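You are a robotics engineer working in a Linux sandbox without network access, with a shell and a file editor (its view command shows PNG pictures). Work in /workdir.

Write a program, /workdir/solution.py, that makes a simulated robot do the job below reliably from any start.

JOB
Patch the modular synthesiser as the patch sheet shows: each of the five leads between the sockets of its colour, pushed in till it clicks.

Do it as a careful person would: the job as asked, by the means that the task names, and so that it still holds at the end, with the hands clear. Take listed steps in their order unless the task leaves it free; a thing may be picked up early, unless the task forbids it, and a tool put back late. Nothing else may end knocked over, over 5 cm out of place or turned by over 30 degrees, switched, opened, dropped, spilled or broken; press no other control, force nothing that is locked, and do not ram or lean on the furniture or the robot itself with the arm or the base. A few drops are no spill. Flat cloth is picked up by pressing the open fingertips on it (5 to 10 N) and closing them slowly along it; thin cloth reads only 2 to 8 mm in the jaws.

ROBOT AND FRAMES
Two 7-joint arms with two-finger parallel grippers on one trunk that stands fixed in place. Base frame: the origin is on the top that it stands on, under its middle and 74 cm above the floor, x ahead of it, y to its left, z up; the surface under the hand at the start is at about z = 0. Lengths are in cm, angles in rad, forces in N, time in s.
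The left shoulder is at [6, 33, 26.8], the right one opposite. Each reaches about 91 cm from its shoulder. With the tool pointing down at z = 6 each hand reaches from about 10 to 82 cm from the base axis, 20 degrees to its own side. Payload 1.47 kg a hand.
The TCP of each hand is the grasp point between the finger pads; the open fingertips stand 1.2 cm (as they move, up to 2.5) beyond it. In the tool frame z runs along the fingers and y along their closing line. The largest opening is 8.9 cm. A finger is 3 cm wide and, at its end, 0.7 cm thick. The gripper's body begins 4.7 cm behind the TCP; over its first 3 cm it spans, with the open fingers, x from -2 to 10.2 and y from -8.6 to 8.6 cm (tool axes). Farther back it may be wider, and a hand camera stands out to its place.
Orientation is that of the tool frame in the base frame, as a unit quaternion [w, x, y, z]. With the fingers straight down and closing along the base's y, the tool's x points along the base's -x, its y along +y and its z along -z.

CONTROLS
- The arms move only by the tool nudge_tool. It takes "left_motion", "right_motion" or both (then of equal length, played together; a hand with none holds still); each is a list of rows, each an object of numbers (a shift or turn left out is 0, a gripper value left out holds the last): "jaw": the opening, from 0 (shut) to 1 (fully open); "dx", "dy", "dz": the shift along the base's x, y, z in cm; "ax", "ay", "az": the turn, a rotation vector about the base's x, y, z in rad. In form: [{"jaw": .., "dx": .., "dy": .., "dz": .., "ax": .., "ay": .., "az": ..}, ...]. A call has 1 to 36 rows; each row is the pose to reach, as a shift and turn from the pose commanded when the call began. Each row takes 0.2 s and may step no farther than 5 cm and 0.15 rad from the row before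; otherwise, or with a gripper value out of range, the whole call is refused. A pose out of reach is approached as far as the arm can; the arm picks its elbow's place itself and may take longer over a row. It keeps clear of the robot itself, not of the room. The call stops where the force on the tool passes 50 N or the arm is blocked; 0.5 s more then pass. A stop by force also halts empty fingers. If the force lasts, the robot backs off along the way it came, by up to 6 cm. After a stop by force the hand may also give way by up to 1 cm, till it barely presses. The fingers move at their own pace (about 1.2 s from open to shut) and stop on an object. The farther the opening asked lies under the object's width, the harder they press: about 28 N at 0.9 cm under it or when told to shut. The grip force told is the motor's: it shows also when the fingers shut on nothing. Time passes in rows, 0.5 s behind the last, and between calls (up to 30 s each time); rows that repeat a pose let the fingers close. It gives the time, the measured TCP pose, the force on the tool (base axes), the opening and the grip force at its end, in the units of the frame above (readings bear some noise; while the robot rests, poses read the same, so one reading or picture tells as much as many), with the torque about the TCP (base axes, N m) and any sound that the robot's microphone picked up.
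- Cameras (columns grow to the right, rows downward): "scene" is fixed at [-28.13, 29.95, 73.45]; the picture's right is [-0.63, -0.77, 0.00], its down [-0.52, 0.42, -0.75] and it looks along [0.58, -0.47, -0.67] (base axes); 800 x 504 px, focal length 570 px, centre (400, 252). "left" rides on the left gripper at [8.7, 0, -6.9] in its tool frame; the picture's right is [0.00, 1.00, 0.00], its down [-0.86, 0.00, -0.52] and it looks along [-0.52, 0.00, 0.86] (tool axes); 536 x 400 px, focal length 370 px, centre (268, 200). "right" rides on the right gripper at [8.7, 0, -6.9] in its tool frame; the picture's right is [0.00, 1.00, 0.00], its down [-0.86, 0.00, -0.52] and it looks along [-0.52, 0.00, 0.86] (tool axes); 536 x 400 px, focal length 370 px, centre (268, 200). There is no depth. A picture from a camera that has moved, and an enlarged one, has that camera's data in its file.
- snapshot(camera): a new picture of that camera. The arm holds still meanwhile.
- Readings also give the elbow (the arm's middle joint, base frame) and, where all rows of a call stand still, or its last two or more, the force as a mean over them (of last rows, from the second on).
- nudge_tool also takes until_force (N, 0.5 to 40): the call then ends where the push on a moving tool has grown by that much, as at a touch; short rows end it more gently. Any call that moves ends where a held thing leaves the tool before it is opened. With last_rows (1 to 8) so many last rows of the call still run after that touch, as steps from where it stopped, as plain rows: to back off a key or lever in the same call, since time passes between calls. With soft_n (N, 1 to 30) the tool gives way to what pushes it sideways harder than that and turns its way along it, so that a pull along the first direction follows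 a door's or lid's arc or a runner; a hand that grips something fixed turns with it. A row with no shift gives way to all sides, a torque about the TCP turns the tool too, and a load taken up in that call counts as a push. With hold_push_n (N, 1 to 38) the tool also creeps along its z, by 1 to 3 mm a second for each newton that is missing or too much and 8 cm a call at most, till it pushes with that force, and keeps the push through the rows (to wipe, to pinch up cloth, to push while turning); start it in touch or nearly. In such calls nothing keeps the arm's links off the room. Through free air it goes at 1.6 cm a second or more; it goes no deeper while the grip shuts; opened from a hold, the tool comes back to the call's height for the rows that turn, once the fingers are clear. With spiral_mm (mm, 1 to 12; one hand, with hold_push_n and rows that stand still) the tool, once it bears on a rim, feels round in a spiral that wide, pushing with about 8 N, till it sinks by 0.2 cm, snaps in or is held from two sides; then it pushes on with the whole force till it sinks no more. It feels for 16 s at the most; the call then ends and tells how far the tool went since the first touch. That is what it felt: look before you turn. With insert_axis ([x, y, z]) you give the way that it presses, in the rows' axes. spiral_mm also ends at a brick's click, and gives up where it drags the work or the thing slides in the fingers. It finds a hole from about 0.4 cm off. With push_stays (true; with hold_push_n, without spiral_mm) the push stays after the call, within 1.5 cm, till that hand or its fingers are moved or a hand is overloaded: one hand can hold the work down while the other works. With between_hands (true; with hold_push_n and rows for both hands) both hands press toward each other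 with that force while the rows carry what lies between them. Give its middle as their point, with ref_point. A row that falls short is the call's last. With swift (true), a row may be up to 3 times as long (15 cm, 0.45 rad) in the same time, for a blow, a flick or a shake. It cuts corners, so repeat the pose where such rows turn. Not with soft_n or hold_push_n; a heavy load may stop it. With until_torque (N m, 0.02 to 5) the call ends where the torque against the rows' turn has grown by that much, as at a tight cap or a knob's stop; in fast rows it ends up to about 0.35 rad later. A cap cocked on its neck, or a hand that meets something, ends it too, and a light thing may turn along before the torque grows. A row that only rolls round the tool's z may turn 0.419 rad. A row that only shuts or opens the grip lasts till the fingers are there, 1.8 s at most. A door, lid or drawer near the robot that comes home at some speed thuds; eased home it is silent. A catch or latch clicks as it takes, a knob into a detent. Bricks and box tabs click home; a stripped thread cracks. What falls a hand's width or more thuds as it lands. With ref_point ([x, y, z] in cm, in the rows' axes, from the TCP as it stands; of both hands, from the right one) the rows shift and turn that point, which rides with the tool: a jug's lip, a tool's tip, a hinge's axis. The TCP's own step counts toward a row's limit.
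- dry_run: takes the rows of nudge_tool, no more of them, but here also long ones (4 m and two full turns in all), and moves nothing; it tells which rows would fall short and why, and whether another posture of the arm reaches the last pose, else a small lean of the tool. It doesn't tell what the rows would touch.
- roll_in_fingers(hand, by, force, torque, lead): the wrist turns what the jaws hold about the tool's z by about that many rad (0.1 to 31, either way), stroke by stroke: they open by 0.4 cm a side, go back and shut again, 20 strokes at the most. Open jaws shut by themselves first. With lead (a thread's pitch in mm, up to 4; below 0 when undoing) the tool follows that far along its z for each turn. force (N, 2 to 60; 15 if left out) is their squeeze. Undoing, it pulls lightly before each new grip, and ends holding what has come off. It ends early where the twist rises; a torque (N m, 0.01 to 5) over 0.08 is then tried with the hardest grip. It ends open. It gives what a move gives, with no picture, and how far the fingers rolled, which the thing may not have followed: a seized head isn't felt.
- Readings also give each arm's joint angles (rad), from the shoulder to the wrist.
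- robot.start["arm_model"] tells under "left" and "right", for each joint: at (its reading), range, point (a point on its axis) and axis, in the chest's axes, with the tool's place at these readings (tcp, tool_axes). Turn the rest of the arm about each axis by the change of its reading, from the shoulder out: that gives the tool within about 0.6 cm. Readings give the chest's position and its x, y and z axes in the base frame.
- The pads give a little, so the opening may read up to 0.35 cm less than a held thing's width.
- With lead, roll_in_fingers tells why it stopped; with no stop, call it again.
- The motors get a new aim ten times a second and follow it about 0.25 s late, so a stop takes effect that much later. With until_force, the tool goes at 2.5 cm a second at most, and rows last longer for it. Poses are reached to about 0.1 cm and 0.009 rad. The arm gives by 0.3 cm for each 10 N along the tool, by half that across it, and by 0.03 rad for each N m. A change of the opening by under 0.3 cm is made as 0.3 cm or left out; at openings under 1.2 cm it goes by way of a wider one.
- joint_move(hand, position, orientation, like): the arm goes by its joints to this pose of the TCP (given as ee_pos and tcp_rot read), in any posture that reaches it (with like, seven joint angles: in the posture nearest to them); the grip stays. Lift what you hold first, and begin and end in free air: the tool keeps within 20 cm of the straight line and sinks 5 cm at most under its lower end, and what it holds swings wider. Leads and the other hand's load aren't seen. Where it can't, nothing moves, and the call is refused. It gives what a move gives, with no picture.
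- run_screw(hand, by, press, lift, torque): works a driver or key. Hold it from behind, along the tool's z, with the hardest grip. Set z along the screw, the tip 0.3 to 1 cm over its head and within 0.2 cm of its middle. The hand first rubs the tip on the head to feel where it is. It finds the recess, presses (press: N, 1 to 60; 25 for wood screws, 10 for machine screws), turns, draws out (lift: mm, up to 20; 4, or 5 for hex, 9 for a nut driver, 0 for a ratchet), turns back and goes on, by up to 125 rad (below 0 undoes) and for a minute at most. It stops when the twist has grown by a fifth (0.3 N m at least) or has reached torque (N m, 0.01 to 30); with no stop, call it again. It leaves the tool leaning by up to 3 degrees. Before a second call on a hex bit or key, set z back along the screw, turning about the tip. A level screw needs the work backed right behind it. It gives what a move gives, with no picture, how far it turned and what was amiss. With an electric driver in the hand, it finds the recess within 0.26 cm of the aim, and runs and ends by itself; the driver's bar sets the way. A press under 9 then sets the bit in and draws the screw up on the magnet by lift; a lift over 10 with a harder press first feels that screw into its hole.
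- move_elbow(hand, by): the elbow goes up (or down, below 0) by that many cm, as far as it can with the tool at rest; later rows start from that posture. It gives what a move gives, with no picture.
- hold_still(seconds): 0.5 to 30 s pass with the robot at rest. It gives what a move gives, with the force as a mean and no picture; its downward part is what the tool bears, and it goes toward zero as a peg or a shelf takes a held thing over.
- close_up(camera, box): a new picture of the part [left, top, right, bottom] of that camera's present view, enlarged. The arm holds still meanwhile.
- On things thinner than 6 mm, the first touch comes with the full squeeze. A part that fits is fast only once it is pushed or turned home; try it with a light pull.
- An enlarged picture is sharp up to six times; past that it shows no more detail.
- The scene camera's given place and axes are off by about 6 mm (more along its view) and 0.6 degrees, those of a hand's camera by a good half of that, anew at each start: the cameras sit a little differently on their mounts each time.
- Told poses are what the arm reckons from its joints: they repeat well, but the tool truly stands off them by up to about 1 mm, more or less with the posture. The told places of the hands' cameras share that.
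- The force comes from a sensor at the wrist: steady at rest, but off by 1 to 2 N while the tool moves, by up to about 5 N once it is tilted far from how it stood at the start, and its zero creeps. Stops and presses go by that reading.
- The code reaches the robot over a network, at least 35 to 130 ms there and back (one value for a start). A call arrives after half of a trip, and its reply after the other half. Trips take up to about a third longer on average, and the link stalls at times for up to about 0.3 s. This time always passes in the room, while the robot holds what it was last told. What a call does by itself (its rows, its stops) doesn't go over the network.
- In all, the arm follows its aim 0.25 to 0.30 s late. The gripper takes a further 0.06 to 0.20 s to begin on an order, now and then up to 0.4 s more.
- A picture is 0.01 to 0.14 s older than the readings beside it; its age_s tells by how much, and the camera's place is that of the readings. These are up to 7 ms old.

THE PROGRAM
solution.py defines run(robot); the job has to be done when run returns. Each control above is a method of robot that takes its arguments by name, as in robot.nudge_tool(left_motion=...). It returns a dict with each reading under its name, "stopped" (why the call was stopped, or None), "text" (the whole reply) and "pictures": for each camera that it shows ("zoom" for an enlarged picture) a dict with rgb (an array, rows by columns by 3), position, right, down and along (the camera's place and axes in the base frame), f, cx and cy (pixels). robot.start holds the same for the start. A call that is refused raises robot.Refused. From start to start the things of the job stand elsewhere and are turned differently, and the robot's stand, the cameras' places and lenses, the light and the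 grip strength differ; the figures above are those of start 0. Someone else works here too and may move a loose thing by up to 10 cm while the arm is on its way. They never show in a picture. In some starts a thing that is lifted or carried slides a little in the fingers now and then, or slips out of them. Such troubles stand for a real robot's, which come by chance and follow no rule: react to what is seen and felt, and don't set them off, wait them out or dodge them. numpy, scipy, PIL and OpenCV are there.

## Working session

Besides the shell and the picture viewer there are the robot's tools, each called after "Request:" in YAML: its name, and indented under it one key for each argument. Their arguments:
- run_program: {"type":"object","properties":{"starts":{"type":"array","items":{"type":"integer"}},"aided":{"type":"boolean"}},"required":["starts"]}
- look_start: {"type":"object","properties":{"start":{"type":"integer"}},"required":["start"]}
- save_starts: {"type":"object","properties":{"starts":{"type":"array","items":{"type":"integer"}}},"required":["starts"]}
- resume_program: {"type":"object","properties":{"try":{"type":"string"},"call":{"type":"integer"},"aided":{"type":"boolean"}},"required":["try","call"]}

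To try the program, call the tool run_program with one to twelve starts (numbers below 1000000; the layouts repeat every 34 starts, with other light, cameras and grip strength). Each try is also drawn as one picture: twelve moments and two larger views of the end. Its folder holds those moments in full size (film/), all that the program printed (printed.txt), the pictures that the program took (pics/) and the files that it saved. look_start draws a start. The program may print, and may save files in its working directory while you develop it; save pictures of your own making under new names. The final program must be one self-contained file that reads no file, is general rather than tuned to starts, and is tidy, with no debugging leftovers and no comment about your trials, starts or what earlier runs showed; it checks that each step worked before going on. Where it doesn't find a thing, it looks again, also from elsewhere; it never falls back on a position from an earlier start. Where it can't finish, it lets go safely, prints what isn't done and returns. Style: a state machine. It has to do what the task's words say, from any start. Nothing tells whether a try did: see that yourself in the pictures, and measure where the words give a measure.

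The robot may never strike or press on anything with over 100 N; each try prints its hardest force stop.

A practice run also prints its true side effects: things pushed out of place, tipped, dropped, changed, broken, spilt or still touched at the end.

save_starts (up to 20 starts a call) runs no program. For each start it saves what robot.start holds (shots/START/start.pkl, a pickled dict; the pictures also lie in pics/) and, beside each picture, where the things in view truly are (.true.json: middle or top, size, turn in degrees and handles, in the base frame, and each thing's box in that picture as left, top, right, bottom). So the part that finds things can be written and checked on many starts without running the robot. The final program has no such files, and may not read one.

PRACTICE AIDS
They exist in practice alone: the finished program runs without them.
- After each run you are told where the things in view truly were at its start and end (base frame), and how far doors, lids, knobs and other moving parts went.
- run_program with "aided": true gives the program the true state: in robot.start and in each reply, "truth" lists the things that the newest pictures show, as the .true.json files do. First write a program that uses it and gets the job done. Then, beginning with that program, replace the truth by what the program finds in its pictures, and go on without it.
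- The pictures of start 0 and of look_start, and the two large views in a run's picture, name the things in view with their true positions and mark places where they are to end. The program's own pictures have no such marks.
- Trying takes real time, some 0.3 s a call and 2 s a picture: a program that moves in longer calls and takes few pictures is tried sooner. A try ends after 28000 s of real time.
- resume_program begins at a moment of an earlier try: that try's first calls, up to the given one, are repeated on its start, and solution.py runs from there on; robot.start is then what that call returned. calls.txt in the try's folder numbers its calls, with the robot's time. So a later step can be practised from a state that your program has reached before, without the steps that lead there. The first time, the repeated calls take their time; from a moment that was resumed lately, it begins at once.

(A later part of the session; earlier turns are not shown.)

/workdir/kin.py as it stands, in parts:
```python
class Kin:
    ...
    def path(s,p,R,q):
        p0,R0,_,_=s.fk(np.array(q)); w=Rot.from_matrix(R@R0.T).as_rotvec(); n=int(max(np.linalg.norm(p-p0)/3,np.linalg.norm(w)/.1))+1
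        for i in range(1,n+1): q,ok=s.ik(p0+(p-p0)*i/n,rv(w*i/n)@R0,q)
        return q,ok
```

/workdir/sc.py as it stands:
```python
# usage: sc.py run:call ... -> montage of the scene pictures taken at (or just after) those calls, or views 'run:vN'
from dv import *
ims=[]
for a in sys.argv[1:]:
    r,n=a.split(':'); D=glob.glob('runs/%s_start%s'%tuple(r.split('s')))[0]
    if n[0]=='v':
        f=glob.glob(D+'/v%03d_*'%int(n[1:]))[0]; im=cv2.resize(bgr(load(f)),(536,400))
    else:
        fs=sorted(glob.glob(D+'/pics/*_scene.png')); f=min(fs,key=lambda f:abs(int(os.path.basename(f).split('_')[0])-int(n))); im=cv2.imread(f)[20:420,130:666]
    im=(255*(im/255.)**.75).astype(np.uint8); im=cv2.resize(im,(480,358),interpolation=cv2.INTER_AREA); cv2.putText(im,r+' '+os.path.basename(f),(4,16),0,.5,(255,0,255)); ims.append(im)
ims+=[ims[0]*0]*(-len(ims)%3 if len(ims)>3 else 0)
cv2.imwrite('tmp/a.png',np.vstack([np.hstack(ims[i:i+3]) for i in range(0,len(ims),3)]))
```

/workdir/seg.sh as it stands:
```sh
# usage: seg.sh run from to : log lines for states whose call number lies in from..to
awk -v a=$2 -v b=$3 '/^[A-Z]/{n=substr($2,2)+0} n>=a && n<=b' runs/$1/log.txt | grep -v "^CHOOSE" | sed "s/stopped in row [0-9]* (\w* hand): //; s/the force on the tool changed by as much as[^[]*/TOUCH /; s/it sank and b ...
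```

View /workdir/tmp/a.png

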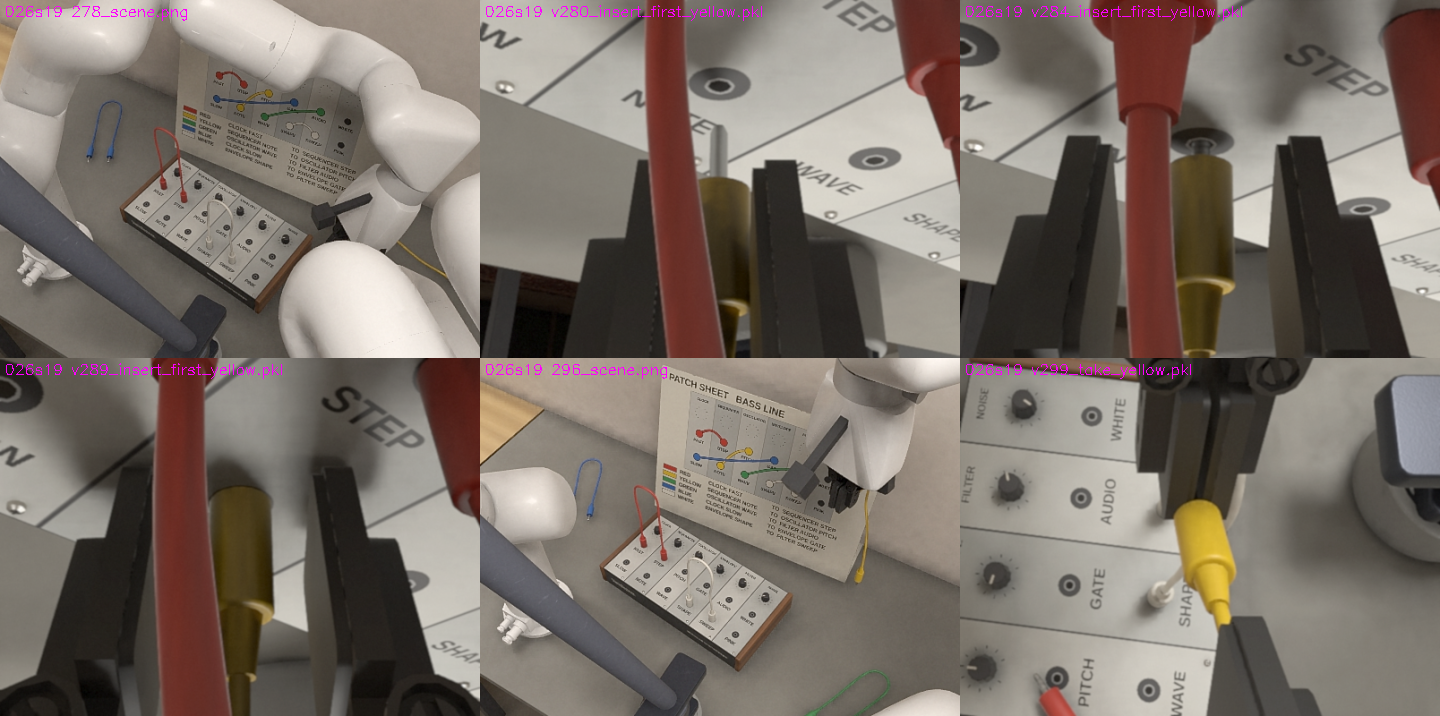

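```bash
cd /workdir; bash seg.sh 026_start16 130 260 150 | grep -v "^RECOVER"; bash seg.sh 026_start16 370 460 150| grep -v "^RECOVER"
```

```text
CLEAR #139 t=264 white left (0, -25)
   #143 refine_lying 0.91 [19.18 38.43  0.62] [-0.96  0.29  0.05] err [-0.06 -0.04 -0.02] tilt 93/90
   #145 refine_lying 0.76 [19.34 38.38  0.64] [-0.96  0.29  0.04] err [ 0.1  -0.08 -0.  ] tilt 93/90
PICK #155 t=297 white left (0, 0)
   #158 refine_lying 0.89 [24.82 47.48  0.6 ] [-0.95  0.31 -0.01] err [-0.02  0.    0.  ] tilt 90/87
   #160 refine_lying 0.77 [25.1  47.39  0.62] [-0.95  0.32 -0.01] err [ 0.25 -0.09  0.02] tilt 89/87
!! PICK: the left hand does not hold the white plug
SEARCH #171 t=321 white left 
   [22.97 -2.43  0.  ] 15.533268633730618 set() {'red': [], 'yellow': [([9.0, 24.0],), ([9.0, 19.0],)], 'green': [([32.0, -32.0],), ([34.0, -36.0],)],
PICK #183 t=339 white left (0, 0)
   #186 refine_lying 0.74 [24.89 47.53  0.66] [-0.95  0.32  0.05] err [ 0.04 -0.06  0.01] tilt 93/87
   #188 refine_lying 0.74 [25.26 47.41  0.66] [-0.94  0.32  0.05] err [ 0.41 -0.18  0.01] tilt 93/87
!! PICK: the left hand does not hold the white plug
SEARCH #199 t=366 white left 
   [23.03 -2.38  0.  ] 15.37935170073456 set() {'red': [], 'yellow': [([9.0, 24.0],), ([9.0, 19.0],)], 'green': [([32.0, -32.0],), ([34.0, -36.0],)], 
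CLEAR #211 t=384 yellow left (0, -38)
   #215 refine_lying 1.02 [ 9.1  19.48  0.6 ] [-1.    0.02 -0.01] err [-0.1  -0.03  0.02] tilt 89/90
   #217 refine_lying 0.93 [ 9.13 19.51  0.61] [-1.    0.01 -0.03] err [-0.07  0.01  0.04] tilt 89/90
PICK #227 t=416 yellow right (0, 0)
   #235 refine_lying 0.72 [20.62 17.1   0.58] [-0.76 -0.65 -0.01] err [-0.   -0.02 -0.02] tilt 90/90
   #237 refine_lying 1.06 [20.61 17.09  0.65] [-0.76 -0.65 -0.01] err [-0.01 -0.03  0.05] tilt 90/90
   #240 TOUCH 'right', [19.34, 16.08, 3.49], [0.3, 0.7, 0.6], 2.0)] 
!! PICK: the right hand does not hold the yellow plug
SEARCH #251 t=456 yellow right 
   [23.04 -2.6   0.  ] 16.19164769690145 set() {'red': [], 'yellow': [([21.0, 17.0],), ([15.0, 23.0],)], 'green': [([34.0, -36.0],)], 'blue': [([22.0,
INSERT_SECOND #372 t=667 green right 
   #377 TOUCH 'left', [24.57, -10.58, 9.08], [-0.1, 0.0, 0.7], 1.15)] d0.17
   #379 held_plug 0.77 [0.15 0.   2.95] [0.24 0.   0.97] err [-0.15  0.1   0.06] tilt 2/1
   #382 TOUCH ['heard: snap'] [('left', [25.76, -10.06, 7.69], [0.3, 0.1, 1.1], 1.15)] d1.41
   #384 standing 0.82 [25.37 -9.62  4.75] [-0. -0. -1.] err [-0.13  0.08 -0.05] tilt 0/0
CLEAR #387 t=696 blue left (0, -25)
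   #392 refine_lying 0.91 [21.84 31.56  0.56] [-0.96 -0.28 -0.03] err [-0.1   0.01 -0.02] tilt 88/90
   #394 refine_lying 0.92 [21.85 31.55  0.61] [-0.96 -0.28 -0.01] err [-0.09  0.    0.02] tilt 89/90
   #397 TOUCH 'left', [22.66, 31.73, 4.06], [-0.3, -0.4, 0.1], 2.55)] 
!! CLEAR: the left hand does not hold the blue plug
SEARCH #407 t=728 blue left 
   [22.9  -2.57  0.  ] 15.987544082154763 set() {'red': [], 'yellow': [([15.0, 22.0],), ([23.0, 18.0], 'yellow')], 'green': [], 'blue': [([22.0, 30.0]
CLEAR #419 t=746 blue left (0, -25)
   #423 refine_lying 0.91 [21.82 31.56  0.56] [-0.96 -0.28 -0.04] err [-0.11  0.01 -0.01] tilt 88/90
   #425 refine_lying 0.93 [21.83 31.57  0.64] [-0.96 -0.28 -0.01] err [-0.1   0.02  0.05] tilt 90/90
   #428 TOUCH 'left', [22.59, 31.81, 4.05], [0.0, -0.4, 0.2], 2.59)] 
!! CLEAR: the left hand does not hold the blue plug
SEARCH #438 t=776 blue left 
   [22.88 -2.58  0.  ] 15.99741474193441 set() {'red': [], 'yellow': [([15.0, 22.0],), ([23.0, 18.0], 'yellow')], 'green': [], 'blue': [([22.0, 30.0],
CLEAR #450 t=794 blue left (0, -25)
   #454 refine_lying 0.90 [21.87 31.55  0.56] [-0.96 -0.28 -0.04] err [-0.07  0.   -0.  ] tilt 88/90
   #456 refine_lying 0.91 [21.87 31.57  0.58] [-0.96 -0.28 -0.02] err [-0.07  0.03 -0.  ] tilt 89/90
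   #459 TOUCH 'left', [22.71, 31.84, 4.06], [-0.3, -0.3, 0.4], 2.59)] 
!! CLEAR: the left hand does not hold the blue plug
```

```bash
cd /workdir; python sc.py 026s16:v160 026s16:v237 026s16:v394 026s16:v158 026s16:v235 026s16:v392; sed -n 1,33p src/f_plug.py;  sed -n 63,215p src/f_plug.py
```

```text
# ------------------------------------------------------------ finding plugs

# Hue and strength of each lead's colour, in the plane of log colours across grey.
CHROMA = np.array([[1, -1, 0], [1, 1, -2]]).T / np.sqrt([2, 6])
TINTS = {"red": (33, 0.7), "yellow": (82, 0.8), "green": (168, 0.42), "blue": (-116, 0.6)}


class Plug:
    """The middle of a plug barrel's front face, and the way its pin points."""

    def __init__(self, front, axis, score=0.0):
        self.front, self.axis, self.score = np.asarray(front, float), unit(axis), score
        self.neighbours = set()

    def along(self, distance):
        return self.front + distance * self.axis

    def in_tool(self, pose):
        return Plug(to_tool(pose, self.front), self.axis @ axes_of(pose), self.score)

    def in_base(self, pose):
        return Plug(to_base(pose, self.front), axes_of(pose) @ self.axis, self.score)


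def colour_cast(views):
    """The gains of a camera's channels, from pictures of mostly grey things."""
    pixels = np.concatenate([v.rgb[::4, ::4].reshape(-1, 3) for v in views])
    pixels = pixels[pixels.min(1) > 40]
    return np.median(pixels / pixels.mean(1, keepdims=True), 0).astype(np.float32)


    parts.append([(PIN_LENGTH - 0.09, 0, a, 0.09) for a in np.radians([75, 90, 105])])
    parts.append([(rear, 0.385, a, 0) for a in arc[1:-1]])  # the foot of the guard
    parts.append([(end, 0.245, a, 0) for a in arc[2:-2]])  # its end
    return np.array([(k, *point) for k, part in enumerate(parts) for point in part]).T


OUTLINE = outline()
PARTS = np.array([(OUTLINE[0] == k) / (OUTLINE[0] == k).sum() for k in range(12)]).T
SIDES, FAR_RIM, NEAR_RIM, GUARD_RIMS = [0, 3], 6, 7, [10, 11]
INK_WEIGHTS = np.array([1.0, 0.6, 0.0, 1.0, 0.6, 0.0, 1.2, 0.0, 0.8, 0.0, 0.0, 0.0]) / 5.2
EDGE_WEIGHTS = np.array([1.0, 0.5, 0.8, 1.0, 0.5, 0.8, 1.0, 0.0, 0.5, 0.6, 0.0, 0.0]) / 6.7
HELD_WEIGHTS = np.array([0.3, 0.3, 0.3, 0.3, 0.3, 0.3, 1.5, 0.0, 0.6, 1.0, 0.5, 0.7]) / 6.1
STANDING_WEIGHTS = np.array([0.3, 0.3, 0.0, 0.3, 0.3, 0.0, 1.0, 0.0, 1.0, 0.0, 0.7, 0.7]) / 4.6


def outline_pixels(view, fronts, axes):
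    """The outline's pixels and outward directions for many plugs at once."""
    _, along, radius, angle, rounding = OUTLINE
    sight = fronts - BARREL_LENGTH / 2 * axes - view.place
    sight /= np.linalg.norm(sight, axis=1, keepdims=True)
    side = np.cross(axes, sight)
    side /= np.linalg.norm(side, axis=1, keepdims=True)
    ahead = np.cross(sight, side)
    bulge = np.cross(axes, side)
    flat = (bulge * ahead).sum(1, keepdims=True)
    bulge *= np.sign(flat)
    cos, sin = np.cos(angle)[:, None], np.sin(angle)[:, None]
    normals = (np.abs(flat) + 1e-3)[:, None] * cos * side[:, None] + sin * ahead[:, None]
    normals /= np.linalg.norm(normals, axis=-1, keepdims=True)
    points = (fronts[:, None] + along[:, None] * axes[:, None] + rounding[:, None] * normals
              + radius[:, None] * (cos * side[:, None] + sin * bulge[:, None]))
    pixels = view.project(points)
    outward = view.project(points + 1e-3 * normals) - pixels
    return pixels, outward / np.linalg.norm(outward, axis=-1, keepdims=True)


class Likeness:
    """Tells how well plugs of one colour fit a picture."""

    BLURS = (0.16, 0.07, 0.03)

    def __init__(self, view, colour, near, ink=1.0):
        self.view, self.colour, self.ink = view, colour, ink
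        self.scale = view.scale(near)
        layers = np.dstack([ink_of(view, colour, self.scale), np.log(view.rgb + 12)])
        self.sigmas = [max(0.5, blur * self.scale) for blur in self.BLURS]
        self.layers = [cv2.GaussianBlur(layers, (0, 0), s) for s in self.sigmas]

    def steps(self, fronts, axes, level):
        """The steps in ink and in brightness across each part of many plugs' outlines."""
        pixels, outward = outline_pixels(self.view, fronts, axes)
        reach = outward * (self.sigmas[level] + 0.7)
        steps = sample(self.layers[level], pixels - reach) - sample(self.layers[level], pixels + reach)
        steps = np.moveaxis(steps, -1, 0) @ PARTS
        return steps[0], np.abs(steps[1:]).max(0)

    def __call__(self, fronts, axes, level):
        """The scores of many plugs, at one degree of blur."""
        inks, edges = self.steps(fronts, axes, level)
        if self.colour == "white":  # in the shade, a white face is as grey as the table
            face_shows = ((self.view.place - fronts) * axes).sum(1) > 0
            inks[:, FAR_RIM] = np.maximum(inks[:, FAR_RIM], -inks[:, NEAR_RIM] * face_shows)
            edges[:, FAR_RIM] = np.maximum(edges[:, FAR_RIM], edges[:, NEAR_RIM] * face_shows)
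        ink = 0.7 * inks @ INK_WEIGHTS + 0.3 * inks[:, SIDES + [FAR_RIM]].min(1)
        return self.ink * ink + (1 - self.ink / 2) * (edges / (edges + 0.05 + 0.1 * self.ink)) @ EDGE_WEIGHTS

    def edges(self, plug, reach):
        """The picture's edges near a plug's outline: their pixels, directions and weights."""
        pixels, outward = (a[0] for a in outline_pixels(self.view, plug.front[None], plug.axis[None]))
        offsets = np.arange(-1.5 * reach * self.scale - 3, 1.5 * reach * self.scale + 3, 0.25)
        across = pixels[:, None] + offsets[:, None] * outward[:, None]
        along = 0.03 * self.scale * outward[:, None, ::-1] * (1, -1)
        colours = np.mean([sample(self.view.rgb, across + k * along) for k in (-1, 0, 1)], 0)
        slopes = np.linalg.norm(ndimage.gaussian_filter1d(colours, 3.5, 1, order=1), axis=-1)
        slopes *= 4 / (colours.mean((1, 2))[:, None] + 25)
        peaks = (slopes == ndimage.maximum_filter1d(slopes, 7, 1)) * np.minimum(slopes, 0.1 + 0.2 * slopes)
        best = (peaks * np.exp(-(offsets / (reach * self.scale)) ** 2))[:, 3:-3].argmax(1) + 3
        strength = slopes[np.arange(len(best)), best]
        facing = unit(self.view.place - plug.front) @ plug.axis
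        shows = np.select([OUTLINE[0] == NEAR_RIM, np.isin(OUTLINE[0], GUARD_RIMS)],
                          [facing > 0.1, facing < -0.15], True) & self.view.covers(pixels, 4)
        return pixels + offsets[best, None] * outward, outward, shows * strength / (strength + 0.03)


class Family:
    """The plugs near a guess.  `spread` holds the doubt in its place as three vectors, `leans` that in its axis as two."""

    def __init__(self, guess, spread, leans):
        self.guess, self.spread, self.leans = guess, np.asarray(spread), np.asarray(leans)

    def plugs(self, values):
        axes = self.guess.axis + values[:, 3:] @ self.leans
        axes /= np.linalg.norm(axes, axis=1, keepdims=True)
        return self.guess.along(-BARREL_LENGTH / 2) + values[:, :3] @ self.spread + BARREL_LENGTH / 2 * axes, axes

    def plug(self, values, score=0.0):
        return Plug(*(a[0] for a in self.plugs(values[None])), score)

    def scores(self, likenesses, values, level):
        fronts, axes = self.plugs(values)
        return np.mean([like(fronts, axes, level) for like in likenesses], 0) - 0.004 * (values ** 2).sum(1)

    def search(self, likenesses, draws):
        """The member that fits the pictures best, roughly."""
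        random = np.random.default_rng(0)
        values = random.normal(size=(draws, 5))
        best = values[self.scores(likenesses, values, 0).argmax()]
        size = np.r_[np.minimum(1, 0.3 / np.linalg.norm(self.spread, axis=1)),
                     np.minimum(1, 0.15 / np.linalg.norm(self.leans, axis=1))]
        shape = np.diag(size)
        for level in (0, 0, 0, 1, 1, 1, 1, 2, 2, 2, 2):
            values = best + random.normal(size=(200, 5)) @ shape
            top = values[np.argsort(-self.scores(likenesses, values, level))[:25]]
            shape = np.linalg.cholesky((top - best).T @ (top - best) / 25 + np.diag(0.04 * size) ** 2).T
            best = top.mean(0)
        return best

    def polish(self, likenesses, values):
        """Draw a member onto the pictures' edges.  Gives it, and how much of its outline lies on them."""
        def misses(values):
            fronts, axes = self.plugs(values[None])
            return np.concatenate([((outline_pixels(like.view, fronts, axes)[0][0] - pixels) * outward).sum(1) / like.scale
                                   for like, (pixels, outward, _) in zip(likenesses, edges)])

        for reach in (0.1, 0.07, 0.05, 0.04, 0.04):
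            edges = [like.edges(self.plug(values), reach) for like in likenesses]
            strengths = np.concatenate([weights for _, _, weights in edges])
            slopes = np.array([misses(values + 0.01 * step) - misses(values) for step in np.eye(5)]).T / 0.01
            miss, change = misses(values), np.zeros(5)
            for _ in range(5):
                weights = strengths / (1 + ((miss + slopes @ change) / (0.35 * reach)) ** 2) ** 2 / 0.03 ** 2
                change = -np.linalg.solve(slopes.T * weights @ slopes + np.eye(5), slopes.T * weights @ miss + values)
            values = values + change
        support = (strengths / (1 + (misses(values) / 0.015) ** 2)).sum() - 0.15 * values @ values
        return values, support / len(strengths)

    def fit(self, likenesses, draws, starts=()):
        """The member that fits the pictures best.  The polishing also sets out from those in `starts`."""
        rough = self.search(likenesses, draws)
        values, support = max((self.polish(likenesses, rough + change) for change in (0, *starts)),
                              key=lambda fit: fit[1])
        return self.plug(values, self.scores(likenesses, values[None], 2)[0] / 2 + support)


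def lying_family(guess, doubt):
    """The plugs that lie about level near a guess."""
    across = np.cross(UP, guess.axis)
    return Family(guess, [doubt * guess.axis, doubt * across, 0.07 * UP], [0.25 * across, 0.04 * UP])


def fit_airborne(likenesses, guess, doubt):
    across = unit(np.cross(guess.axis, (1, 0, 0)))
    family = Family(guess, np.diag(doubt), 0.1 * np.array([across, np.cross(guess.axis, across)]))
```

View /workdir/tmp/a.png

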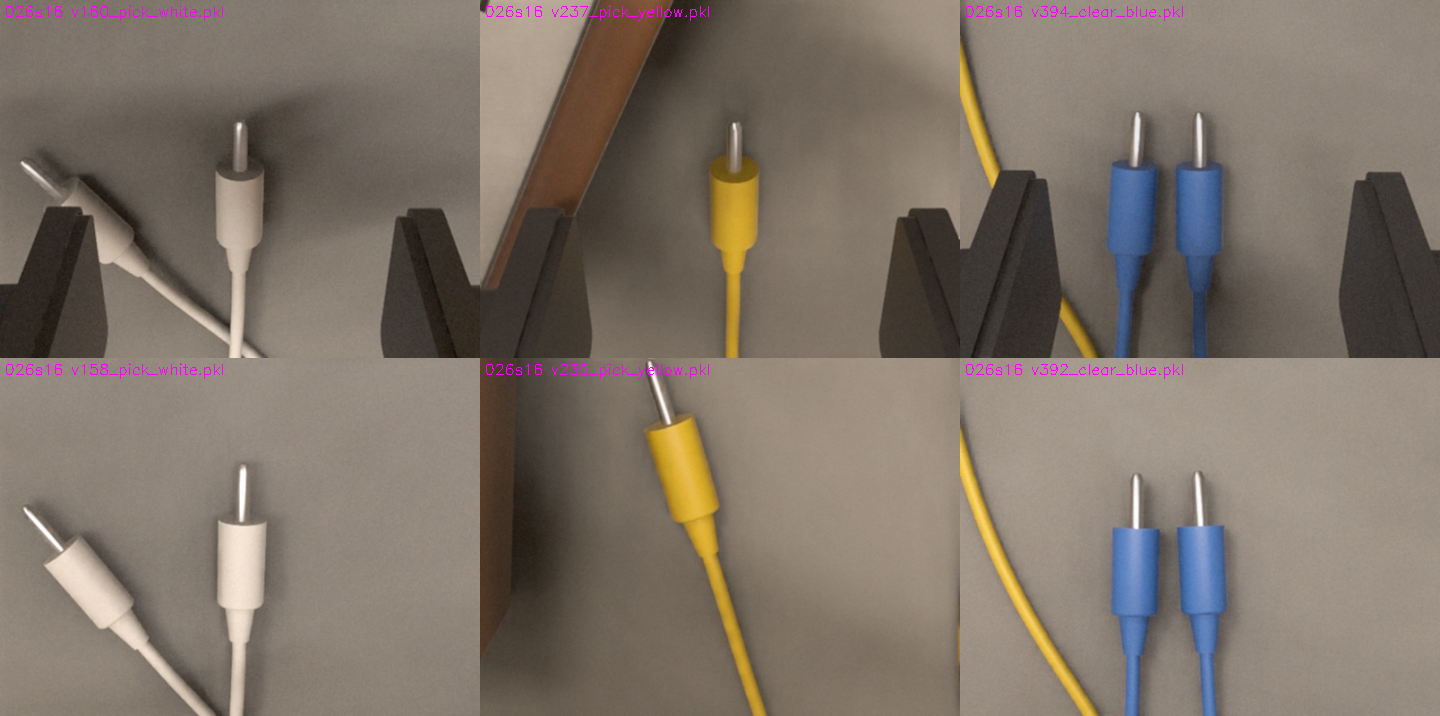

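```bash
cd /workdir; sed -n 216,321p src/f_plug.py; bash seg.sh 026_start25 285 395 170 | grep -v "^RECOVER"; bash seg.sh 026_start4 370 392 170
```

```text
    return family.fit(likenesses, int(400 + 1500 * np.prod(doubt)), np.r_[np.eye(5)[3:], -np.eye(5)[3:]])


def fit_held(like, held, pose, tip_level):
    """Fit a plug between the pads of a hand, in that hand's frame.  It may have slid and turned there."""
    closing, up = np.array([0.0, 1.0, 0.0]), UP @ axes_of(pose)
    tip = held.along(PIN_LENGTH)
    sight = tip - like.view.place
    tip += sight * (tip_level - to_base(pose, tip)[2]) / (sight @ up)

    def best(options):
        slide, aside, pivot = np.array(list(options)).T[..., None]
        axes = Rotation.from_rotvec(np.radians(pivot) * closing).apply(held.axis)
        fronts = tip + slide * np.cross(closing, up) + aside * closing - PIN_LENGTH * axes
        edges = like.steps(fronts, axes, 2)[1]
        scores = edges / (edges + 0.12) @ HELD_WEIGHTS
        i = (scores - 0.04 * np.log1p((pivot[:, 0] / 4) ** 2)).argmax()
        return Plug(fronts[i], axes[i], scores[i]), slide[i, 0], aside[i, 0], pivot[i, 0]

    slides, asides, pivots = np.arange(-1, 1.01, 0.02), np.arange(-0.2, 0.21, 0.01), np.arange(-30, 31, 1.5)
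    aside = best(itertools.product(slides[::2], asides[::3], [0]))[2]
    _, slide, _, pivot = best(itertools.product(slides, [aside], pivots))
    return best(itertools.product([slide], asides, [pivot]))[0]


def fit_standing(like, mouth):
    """Fit a plug that stands in a socket, more or less deep."""
    ahead = heading(azimuth_of(like.view.place - mouth))
    heights, leans, asides = np.array(list(itertools.product(
        np.arange(-0.2, 1.2, 0.025), np.arange(-6, 7, 1.5), np.arange(-0.12, 0.13, 0.04)))).T[..., None]
    axes = -UP + np.radians(leans) * ahead
    fronts = mouth - heights * axes + asides * np.cross(UP, ahead)
    inks, edges = like.steps(fronts, axes, 2)
    scores = edges / (edges + 0.12) @ STANDING_WEIGHTS + (like.colour != "white") * 0.5 * inks @ INK_WEIGHTS
    best = (scores - 0.002 * leans[:, 0] ** 2).argmax()
    return Plug(mouth + heights[best] * UP, -UP, scores[best])


def fit_lying(like, guess):
    family = lying_family(guess, 0.2)
    values = family.search([like], 100)
    return family.plug(values, family.scores([like], values[None], 2)[0])


def search_lying(view, colour, level=0.0):
    """The plugs of one colour that a picture shows lying on a level surface, best first."""
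    z = level + BARREL_RADIUS
    near = view.on_level(view.centre, z)
    like = Likeness(view, colour, near)
    density = 5
    grid = level_grid((-6, 50), (near[1] - 36, near[1] + 36), z, density)
    ink = view.sample(grid, like.layers[2][..., 0]) * view.shows(grid, 4)
    r, _ = polar_grid(2.2, density)
    blobs = mean_under(ink, r < 0.55) - mean_under(ink, r > 1.5)
    peaks = np.argwhere((blobs == ndimage.maximum_filter(blobs, 11)) & (blobs > 0.25))
    axes = np.array([heading(a) for a in range(0, 360, 12) for _ in range(5)])
    slides = np.tile(np.linspace(-0.6, 0.6, 5), 30)[:, None] + BARREL_LENGTH / 2
    found = []
    for i, j in sorted(peaks, key=lambda p: -blobs[tuple(p)])[:10]:
        fronts = grid[i, j] + slides * axes
        scores = like(fronts, axes, 1)
        if scores.max() > 0.25:
            first = Plug(fronts[scores.argmax()], axes[scores.argmax()])
            plug = fit_lying(like, first)
            found.append(facing(like, plug))
    return sorted(found, key=lambda plug: -plug.score)


def facing(like, plug):
    """The plug or its reverse, whichever has the cord behind it."""
    reverse = Plug(plug.along(-BARREL_LENGTH), -plug.axis)
    across = unit(np.cross(UP, plug.axis))

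    def cord(option):
        lengths = np.linspace(0.3, 3.2, 12)[:, None, None]
        fan = option.along(-BARREL_LENGTH - lengths) + lengths * np.linspace(-0.3, 0.3, 9)[:, None] * across
        return like.view.sample(fan, like.layers[2][..., 0]).mean(0).max()

    return plug if cord(plug) >= cord(reverse) else fit_lying(like, reverse)


def tangles(view, plugs):
    """Which leads lie over which, as (upper, lower) pairs.  Also notes the leads beside each pin."""
    near = view.on_level(view.centre, 0.0)
    density = 8
    grid = level_grid((0, 48), (near[1] - 30, near[1] + 30), 0.35, density)
    inks = {colour: ink_of(view, colour, view.scale(near)) for colour in plugs}
    masks = {}
    for colour, found in plugs.items():
        marks, _ = ndimage.label((view.sample(grid, inks[colour]) > 0.4) & view.shows(grid), np.ones((3, 3)))
        close = np.zeros(marks.shape, bool)
        for plug in found:
            close |= np.linalg.norm(grid - plug.along(-8), axis=-1) < 9
        sizes = np.bincount(marks.ravel())
        masks[colour] = (close & (marks > 0) & (sizes[marks] > 12)).astype(np.uint8)
        for plug in found:
            across = np.cross(UP, plug.axis)
            spots = np.array([plug.along(t) + s * across for t in np.arange(0.3, 3.4, 0.15)
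                              for s in np.arange(-1.7, 1.8, 0.15) if abs(s) > 0.4 or t > 1.9])
            plug.neighbours = {other for other in plugs if (view.sample(spots, inks[other]) > 0.5).sum() > 8
                               and (other != "white" or any(np.linalg.norm(white.front - plug.front) < 20
                                                            for white in plugs[other]))}
    disc = (polar_grid(1.0, density)[0] <= 1.0).astype(np.uint8)
    gaps = {c: cv2.morphologyEx(mask, cv2.MORPH_CLOSE, disc) > mask for c, mask in masks.items()}
    cover = {(a, b): int((gaps[b] & (masks[a] > 0)).sum()) for a, b in itertools.permutations(masks, 2)}
    return {(a, b) for (a, b), area in cover.items() if area > max(2, 1.5 * cover[b, a])}
INSERT_SECOND #286 t=536 yellow left 
   #291 TOUCH 'right', [15.53, 4.74, 9.2], [0.2, -0.3, -0.1], 1.16)] d-0.03
   #293 held_plug 0.69 [0.42 0.02 2.99] [0.28 0.   0.96] err [ 0.1   0.01 -0.02] tilt 2/3
   #296 TOUCH ['heard: snap'] [('right', [16.89, 4.94, 7.8], [-0.5, 2.4, 0.3], 1.16)] d1.39
   #298 standing 0.83 [17.36  4.79  4.85] [-0. -0. -1.] err [-0.04  0.09  0.05] tilt 0/1
CLEAR #301 t=565 green right (0, -38)
   #305 refine_lying 0.93 [  6.84 -20.7    0.56] [-0.95 -0.33 -0.02] err [-0.01 -0.01 -0.02] tilt 89/90
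   #307 refine_lying 0.83 [  6.84 -20.7    0.56] [-0.94 -0.33 -0.02] err [-0.01 -0.01 -0.02] tilt 89/90
PUT_BACK #312 t=583 green left 
PICK #321 t=632 green right (0, 0)
   #324 refine_lying 0.88 [ 27.99 -28.01   0.6 ] [-0.05  1.    0.  ] err [ 0.03 -0.21 -0.3 ] tilt 90/71
   #326 refine_lying 0.74 [ 28.   -28.34   0.6 ] [-0.03  1.    0.01] err [ 0.03 -0.54 -0.3 ] tilt 90/71
!! PICK: the right hand does not hold the green plug
SEARCH #338 t=658 green right 
   [22.87 -1.97  0.  ] 8.721526455082953 set() {'red': [], 'yellow': [], 'green': [([23.0, -46.0],), ([28.0, -28.0],)], 'blue': [([26.0, 29.0],), ([24.0, 33.0],)], 'white
PICK #350 t=674 green right (0, 0)
   #353 refine_lying 0.88 [ 27.92 -28.01   0.55] [-0.06  1.   -0.06] err [ 0.07 -0.11 -0.29] tilt 87/71
   #355 refine_lying 0.63 [ 27.94 -28.02   0.53] [-0.03  1.   -0.08] err [ 0.07 -0.12 -0.3 ] tilt 85/71
CATCH #362 t=707 green right 
   plug_in_air none
   plug_in_air none
   plug_in_air none
!! CATCH: the green plug does not hang still in view
CATCH #390 t=756 green right 
   plug_in_air none
   plug_in_air none
   plug_in_air none
!! CATCH: the green plug does not hang still in view
CLEAR #372 t=674 green right (0, -25)
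   #377 refine_lying 0.88 [ 16.43 -25.3    0.59] [-0.99  0.1   0.02] err [-0.07  0.01 -0.02] tilt 91/90
   #379 refine_lying 0.83 [ 16.43 -25.29   0.56] [-0.99  0.1   0.  ] err [-0.08  0.01 -0.04] tilt 90/90
PICK #389 t=712 green right (0, 0)
   #392 refine_lying 0.89 [ 30.44 -31.06   0.59] [-0.65  0.76 -0.01] err [-0.07  0.06 -0.  ] tilt 90/90
   #394 refine_lying 0.93 [ 30.44 -31.05   0.61] [-0.65  0.76 -0.01] err [-0.07  0.07  0.02] tilt 90/90
   #397 TOUCH 'right', [29.42, -29.8, 3.62], [-0.1, 1.0, 0.3], 1.97)] 
!! PICK: the right hand does not hold the green plug
```

```bash
cd /workdir; ls runs/026_start25/v3[6-9]* | xargs -n1 basename | tr '\n' ' '; python sc.py 026s25:v326 026s25:v372 026s25:395 026s4:v392 026s4:v394 026s4:392
```

```text
v369_catch_green.pkl v371_catch_green.pkl v374_catch_green.pkl v376_catch_green.pkl v379_catch_green.pkl v381_catch_green.pkl v398_catch_green.pkl Traceback (most recent call last):
  File "/workdir/sc.py", line 7, in <module>
    f=glob.glob(D+'/v%03d_*'%int(n[1:]))[0]; im=cv2.resize(bgr(load(f)),(536,400))
      ~~~~~~~~~~~~~~~~~~~~~~~~~~~~~~~~~~^^^
IndexError: list index out of range
```

View /workdir/tmp/a.png

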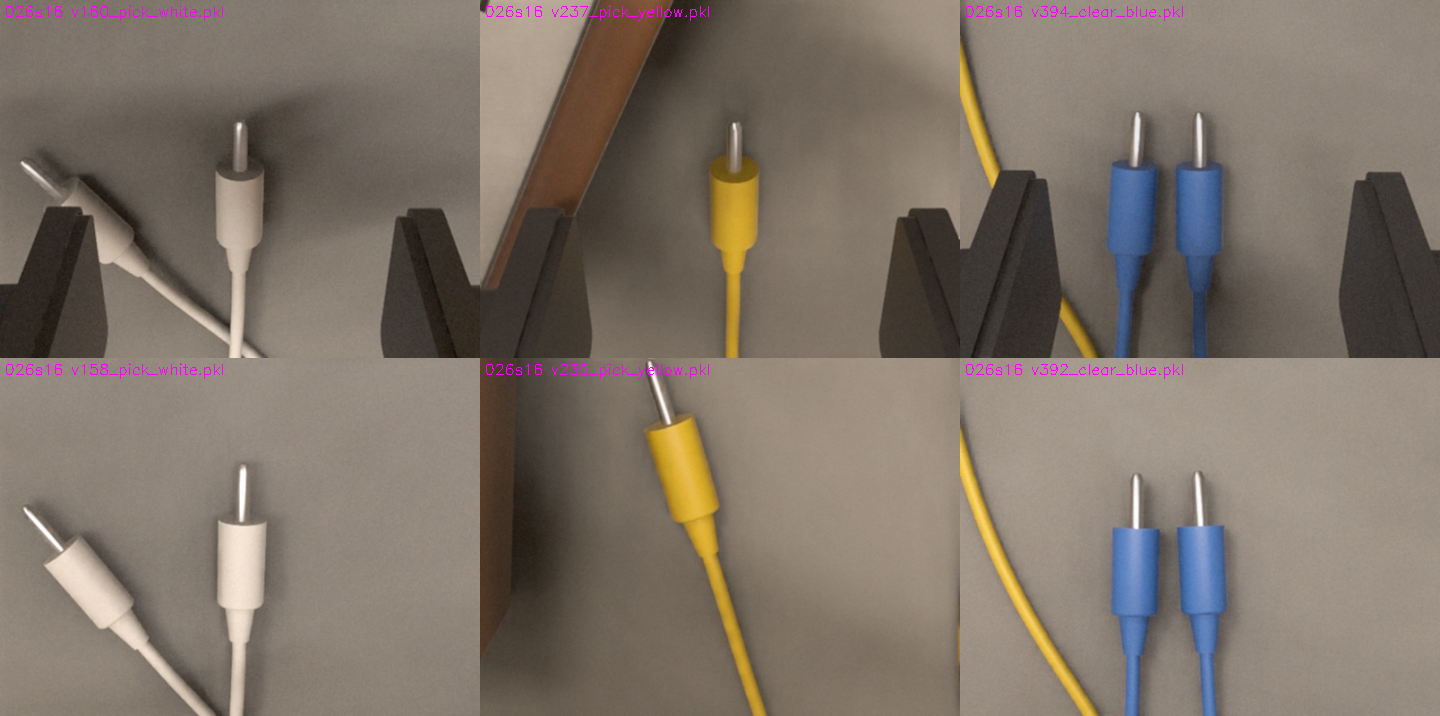

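```bash
cd /workdir; python - <<'E'
s=open('sc.py').read()
s=s.replace("f=glob.glob(D+'/v%03d_*'%int(n[1:]))[0];","f=min(glob.glob(D+'/v[0-9]*'),key=lambda f:abs(int(os.path.basename(f)[1:4])-int(n[1:])));")
open('sc.py','w').write(s)
E
ls runs/026_start25/pics | grep scene.png | tr '\n' ' '; python sc.py 026s25:v326 026s25:v369 026s25:v371 026s4:v392 026s4:v394 026s10:v252
```

```text
000_scene.png 077_scene.png 092_scene.png 109_scene.png 132_scene.png 150_scene.png 167_scene.png 182_scene.png 199_scene.png 220_scene.png 238_scene.png 254_scene.png 271_scene.png 287_scene.png 308_scene.png 324_scene.png 340_scene.png 351_scene.png 361_scene.png 371_scene.png 378_scene.png 390_scene.png 402_scene.png 422_scene.png 430_scene.png 451_scene.png 460_scene.png 482_scene.png 491_scene.png 511_scene.png 519_scene.png 540_scene.png 
```

View /workdir/tmp/a.png

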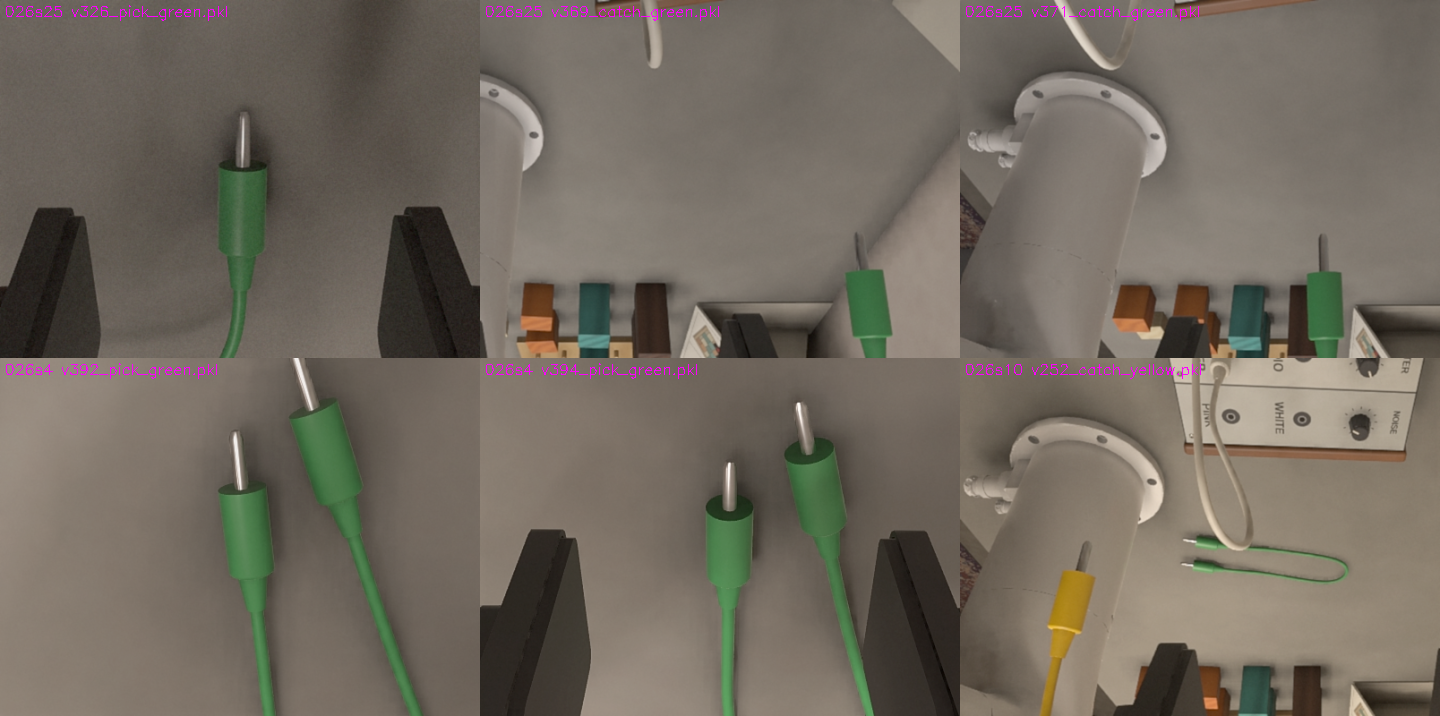

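```bash
cd /workdir; python - <<'E'
import cv2,glob,numpy as np
def g(r,i,box):
    f=sorted(glob.glob(f'runs/026_start{r}/pics/*_scene.png'))[i]; im=cv2.imread(f); x0,y0,x1,y1=box
    im=(255*(im[y0:y1,x0:x1]/255.)**.75).astype(np.uint8); im=cv2.resize(im,(520,420),interpolation=cv2.INTER_CUBIC); cv2.putText(im,f[5:],(4,16),0,.5,(255,0,255)); return im
B=(250,0,770,420)
cv2.imwrite('tmp/a.png',np.vstack([np.hstack([g(25,16,B),g(25,20,B),g(25,23,B)]),np.hstack([g(10,-12,(150,0,670,420)),g(10,-4,B),g(10,-2,B)])]))
E
grep -c . runs/026_start25/calls.txt; sed -n '312,318p' runs/026_start25/calls.txt | cut -c1-150
```

```text
500
312 588.5 s snapshot
313 591.6 s nudge_tool
314 607.1 s nudge_tool
315 609.1 s joint_move
316 617.4 s nudge_tool
317 625.7 s nudge_tool
318 628.4 s nudge_tool
```

View /workdir/tmp/a.png

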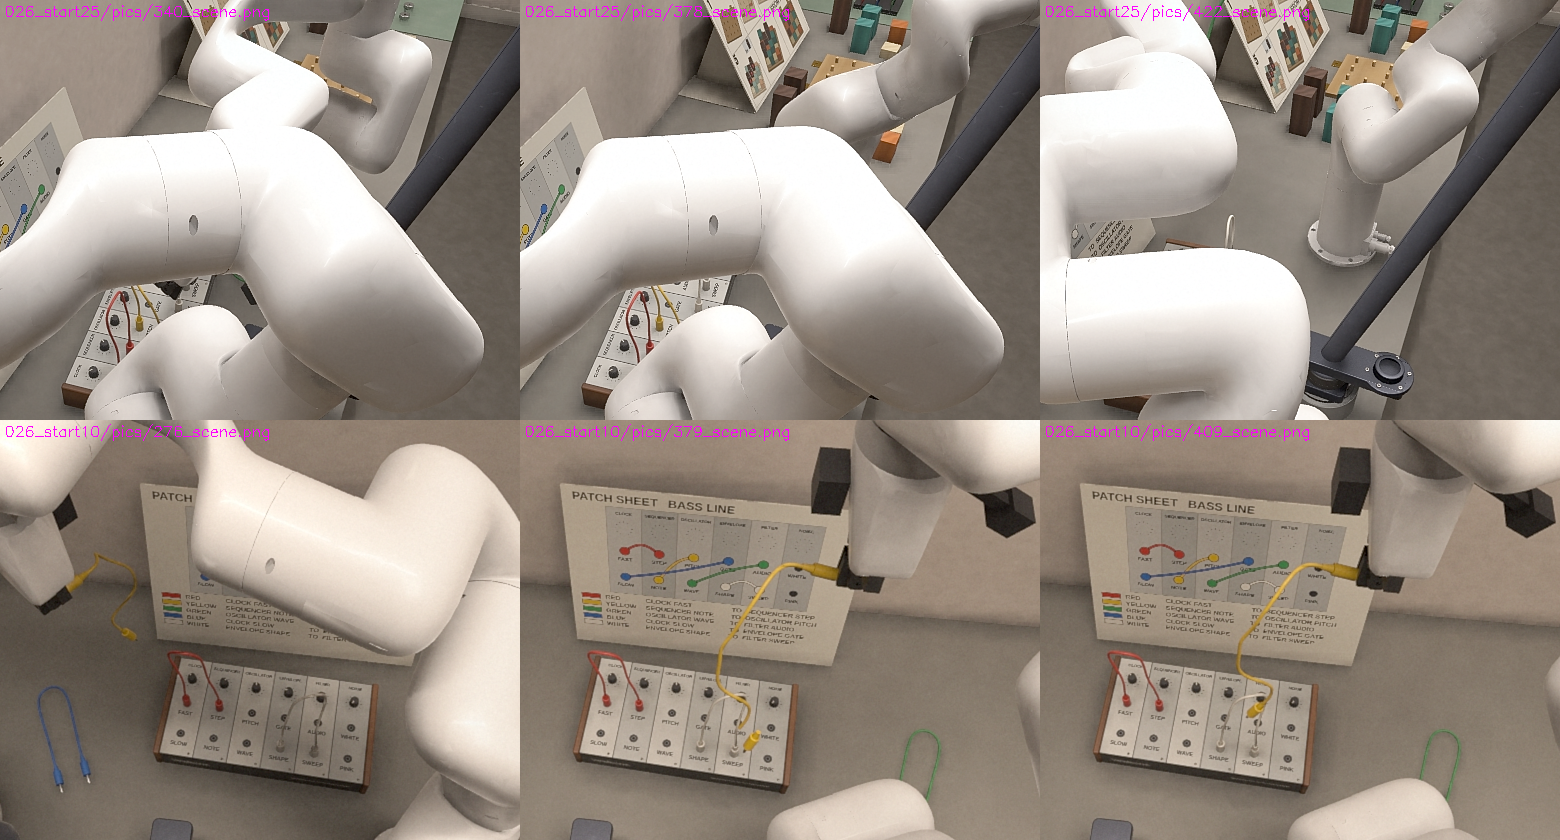

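```bash
cd /workdir; grep -B6 -A6 "passed its limit" runs/026_start14/log.txt | sed "s/stopped in row [0-9]* (\w* hand): //; s/the force on the tool changed by as much as[^[]*/TOUCH /" | cut -c1-150; echo; bash seg.sh 026_start21 435 490 150;  echo; bash seg.sh 026_start4 30 100 150; bash seg.sh 026_start4 200 262 150
```

```text
   #109 standing 1.03 [25.    2.73  4.78] [-0. -0. -1.] err [ 0.    0.03 -0.02] tilt 0/1
TAKE #113 t=211 real=444 red right 
   #120 plug_in_air 0.96 [25.09 -7.25 23.81] [-0.01 -0.81 -0.59] err [ 0.09 -0.02 -0.06] tilt 54/53
INSERT_SECOND #129 t=237 real=490 red right 
   #134 TOUCH [] [('left', [24.21, -3.0, 9.23], [-0.1, -1.0, 0.9], 1.25)] d0.10
   #136 held_plug 0.74 [ 0.3  -0.04  3.06] [0.24 0.   0.97] err [ 0.11 -0.01 -0.03] tilt 1/0
   #139 the force on the tool passed its limit at 50 ['heard: snap'] [('left', [25.58, -2.88, 7.6], [0.1, -0.1, 0.9], 1.21)] d1.64
   #141 standing 0.91 [25.55 -2.24  4.8 ] [-0. -0. -1.] err [0.05 0.06 0.  ] tilt 0/1
CHOOSE #144 t=265 real=560 red right 
CLEAR #144 t=265 real=561 white left (0, -25)
   #148 refine_lying 1.01 [19.17 33.74  0.58] [-0.77 -0.64 -0.01] err [ 0.06  0.01 -0.01] tilt 89/90
   #150 refine_lying 1.07 [19.16 33.74  0.57] [-0.77 -0.64 -0.02] err [ 0.05  0.01 -0.02] tilt 89/90
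   #157 TOUCH [] [('left', [28.75, 31.33, 3.7], [0.4, -0.1, -0.3], 1.17)] 

TAKE #454 t=817 blue left 
   #461 plug_in_air 0.89 [25.52 -3.31 23.73] [-0.01  0.87 -0.5 ] err [ 0.02  0.01 -0.02] tilt 60/61
INSERT_SECOND #470 t=840 blue left 
   #475 TOUCH 'right', [21.23, 2.89, 9.17], [0.1, -0.3, 1.3], 1.16)] d0.03
   #477 held_plug 0.72 [ 0.36 -0.08  2.98] [0.26 0.   0.97] err [ 0.15 -0.   -0.05] tilt 0/1
   #479 TOUCH 'right', [22.48, 2.64, 8.3], [0.3, -0.6, 1.8], 1.16)] d0.87
   #480 TOUCH ['heard: snap'] [('right', [22.48, 2.7, 7.78], [0.1, -1.3, 2.1], 1.16)] d1.39
   #482 standing 0.91 [22.64  2.28  4.8 ] [-0. -0. -1.] err [-0.06  0.08  0.  ] tilt 0/1
VERIFY #485 t=868 blue left 
FINISH #490 t=874 blue left 
!! All five leads are patched.

PICK #46 t=83 red right (0, 0)
   #51 refine_lying 1.02 [ 9.14 -9.31  0.6 ] [-0.94  0.33 -0.01] err [-0.11 -0.01  0.01] tilt 90/90
   #53 refine_lying 1.03 [ 9.15 -9.3   0.56] [-0.94  0.34 -0.02] err [-0.1  -0.   -0.02] tilt 89/90
   #59 TOUCH 'right', [9.01, -8.77, 11.38], [0.2, 0.0, -0.4], 0.36)] 
   #60 TOUCH 'right', [9.47, -8.8, 12.19], [2.1, -0.8, -3.8], 0.31)] 
!! PICK: the red lead is caught
RECOVER #62 t=111 red right 
SEARCH #72 t=126 red right 
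   [25.03 -1.95  0.  ] -3.3870033341072303 set() {'red': [([9.0, -9.0],), ([7.0, -14.0],)], 'yellow': [([13.0, 26.0], 'white'), ([11.0, 22.0],)], 'gre
PICK #83 t=142 red right (9, 0)
   #89 refine_lying 0.81 [ 9.36 -9.07  0.63] [-0.94  0.35  0.02] err [ 0.11  0.01 -0.59] tilt 91/107
   #91 refine_lying 0.68 [ 9.65 -9.13  0.65] [-0.92  0.4   0.03] err [ 0.38 -0.08 -0.58] tilt 91/107
   #97 TOUCH 'right', [9.8, -8.64, 12.76], [0.3, 0.0, -0.7], 0.31)] 
   #98 the held thing left the tool; the commanded  'right', [10.88, -8.66, 15.32], [0.2, 0.2, 0.3], 0.0)] 
!! PICK: the held thing left the tool; the commanded pose is now the measured one
RECOVER #99 t=169 red right 
TAKE #203 t=350 white left 
   #210 plug_in_air 0.76 [20.21  0.89 23.71] [ 0.    0.86 -0.52] err [-0.09  0.02 -0.03] tilt 59/60
INSERT_SECOND #219 t=375 white left 
   #224 TOUCH 'right', [19.12, -3.33, 9.26], [0.2, 0.7, 0.8], 1.2)] d-0.00
   #226 held_plug 0.69 [ 0.24 -0.06  3.11] [0.31 0.   0.95] err [ 0.12 -0.09 -0.04] tilt 3/1
   #228 TOUCH 'right', [20.54, -3.35, 8.94], [0.3, 2.3, 2.1], 1.2)] d0.29
   #230  'right', [20.58, -3.26, 8.41], [-0.5, 1.7, 7.2], 1.15)] d0.82
   #231 TOUCH 'right', [20.55, -3.07, 7.72], [-0.5, 0.7, 1.4], 1.15)] d1.50
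   #233 standing 0.65 [20.48 -4.18  5.37] [-0. -0. -1.] err [ 0.08 -0.08 -0.13] tilt 0/3
   #236 TOUCH 'right', [20.56, -3.42, 8.2], [0.7, 1.7, -0.1], 1.15)] d1.05
   #238 standing 0.71 [20.48 -4.18  5.42] [-0. -0. -1.] err [ 0.08 -0.08 -0.08] tilt 0/3
   #241 TOUCH 'right', [20.52, -3.33, 7.9], [0.1, 2.6, 0.6], 1.15)] d1.32
   #243 standing 0.68 [20.48 -4.18  5.42] [-0. -0. -1.] err [ 0.08  0.02 -0.08] tilt 0/3
   #246 TOUCH 'right', [20.57, -3.22, 7.87], [0.1, 2.3, 1.3], 1.15)] d1.31
   #248 standing 0.67 [20.48 -4.18  5.42] [-0. -0. -1.] err [ 0.08  0.02 -0.08] tilt 0/3
!! INSERT_SECOND: the white plug does not click in
RECOVER #252 t=449 white left 
INSERT_SECOND #255 t=452 white left 
   #260 TOUCH 'right', [19.17, -3.4, 8.53], [0.1, 0.9, 0.3], 1.15)] d0.73
   #262 held_plug 0.72 [-0.15 -0.06  2.45] [0.23 0.   0.97] err [ 0.05 -0.06 -0.02] tilt 2/4
   #264 TOUCH 'right', [20.52, -3.61, 7.9], [0.8, 3.2, -0.1], 1.15)] d0.69
   #266 standing 0.64 [20.46 -4.16  5.62] [-0. -0. -1.] err [-0.14  0.14  0.12] tilt 0/3
   #269 TOUCH ['heard: snap'] [('right', [20.56, -3.44, 7.86], [0.7, 1.9, 0.1], 1.15)] d1.40
   #271 standing 0.63 [20.46 -4.16  4.87] [-0. -0. -1.] err [-0.04  0.04  0.07] tilt 0/0
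```

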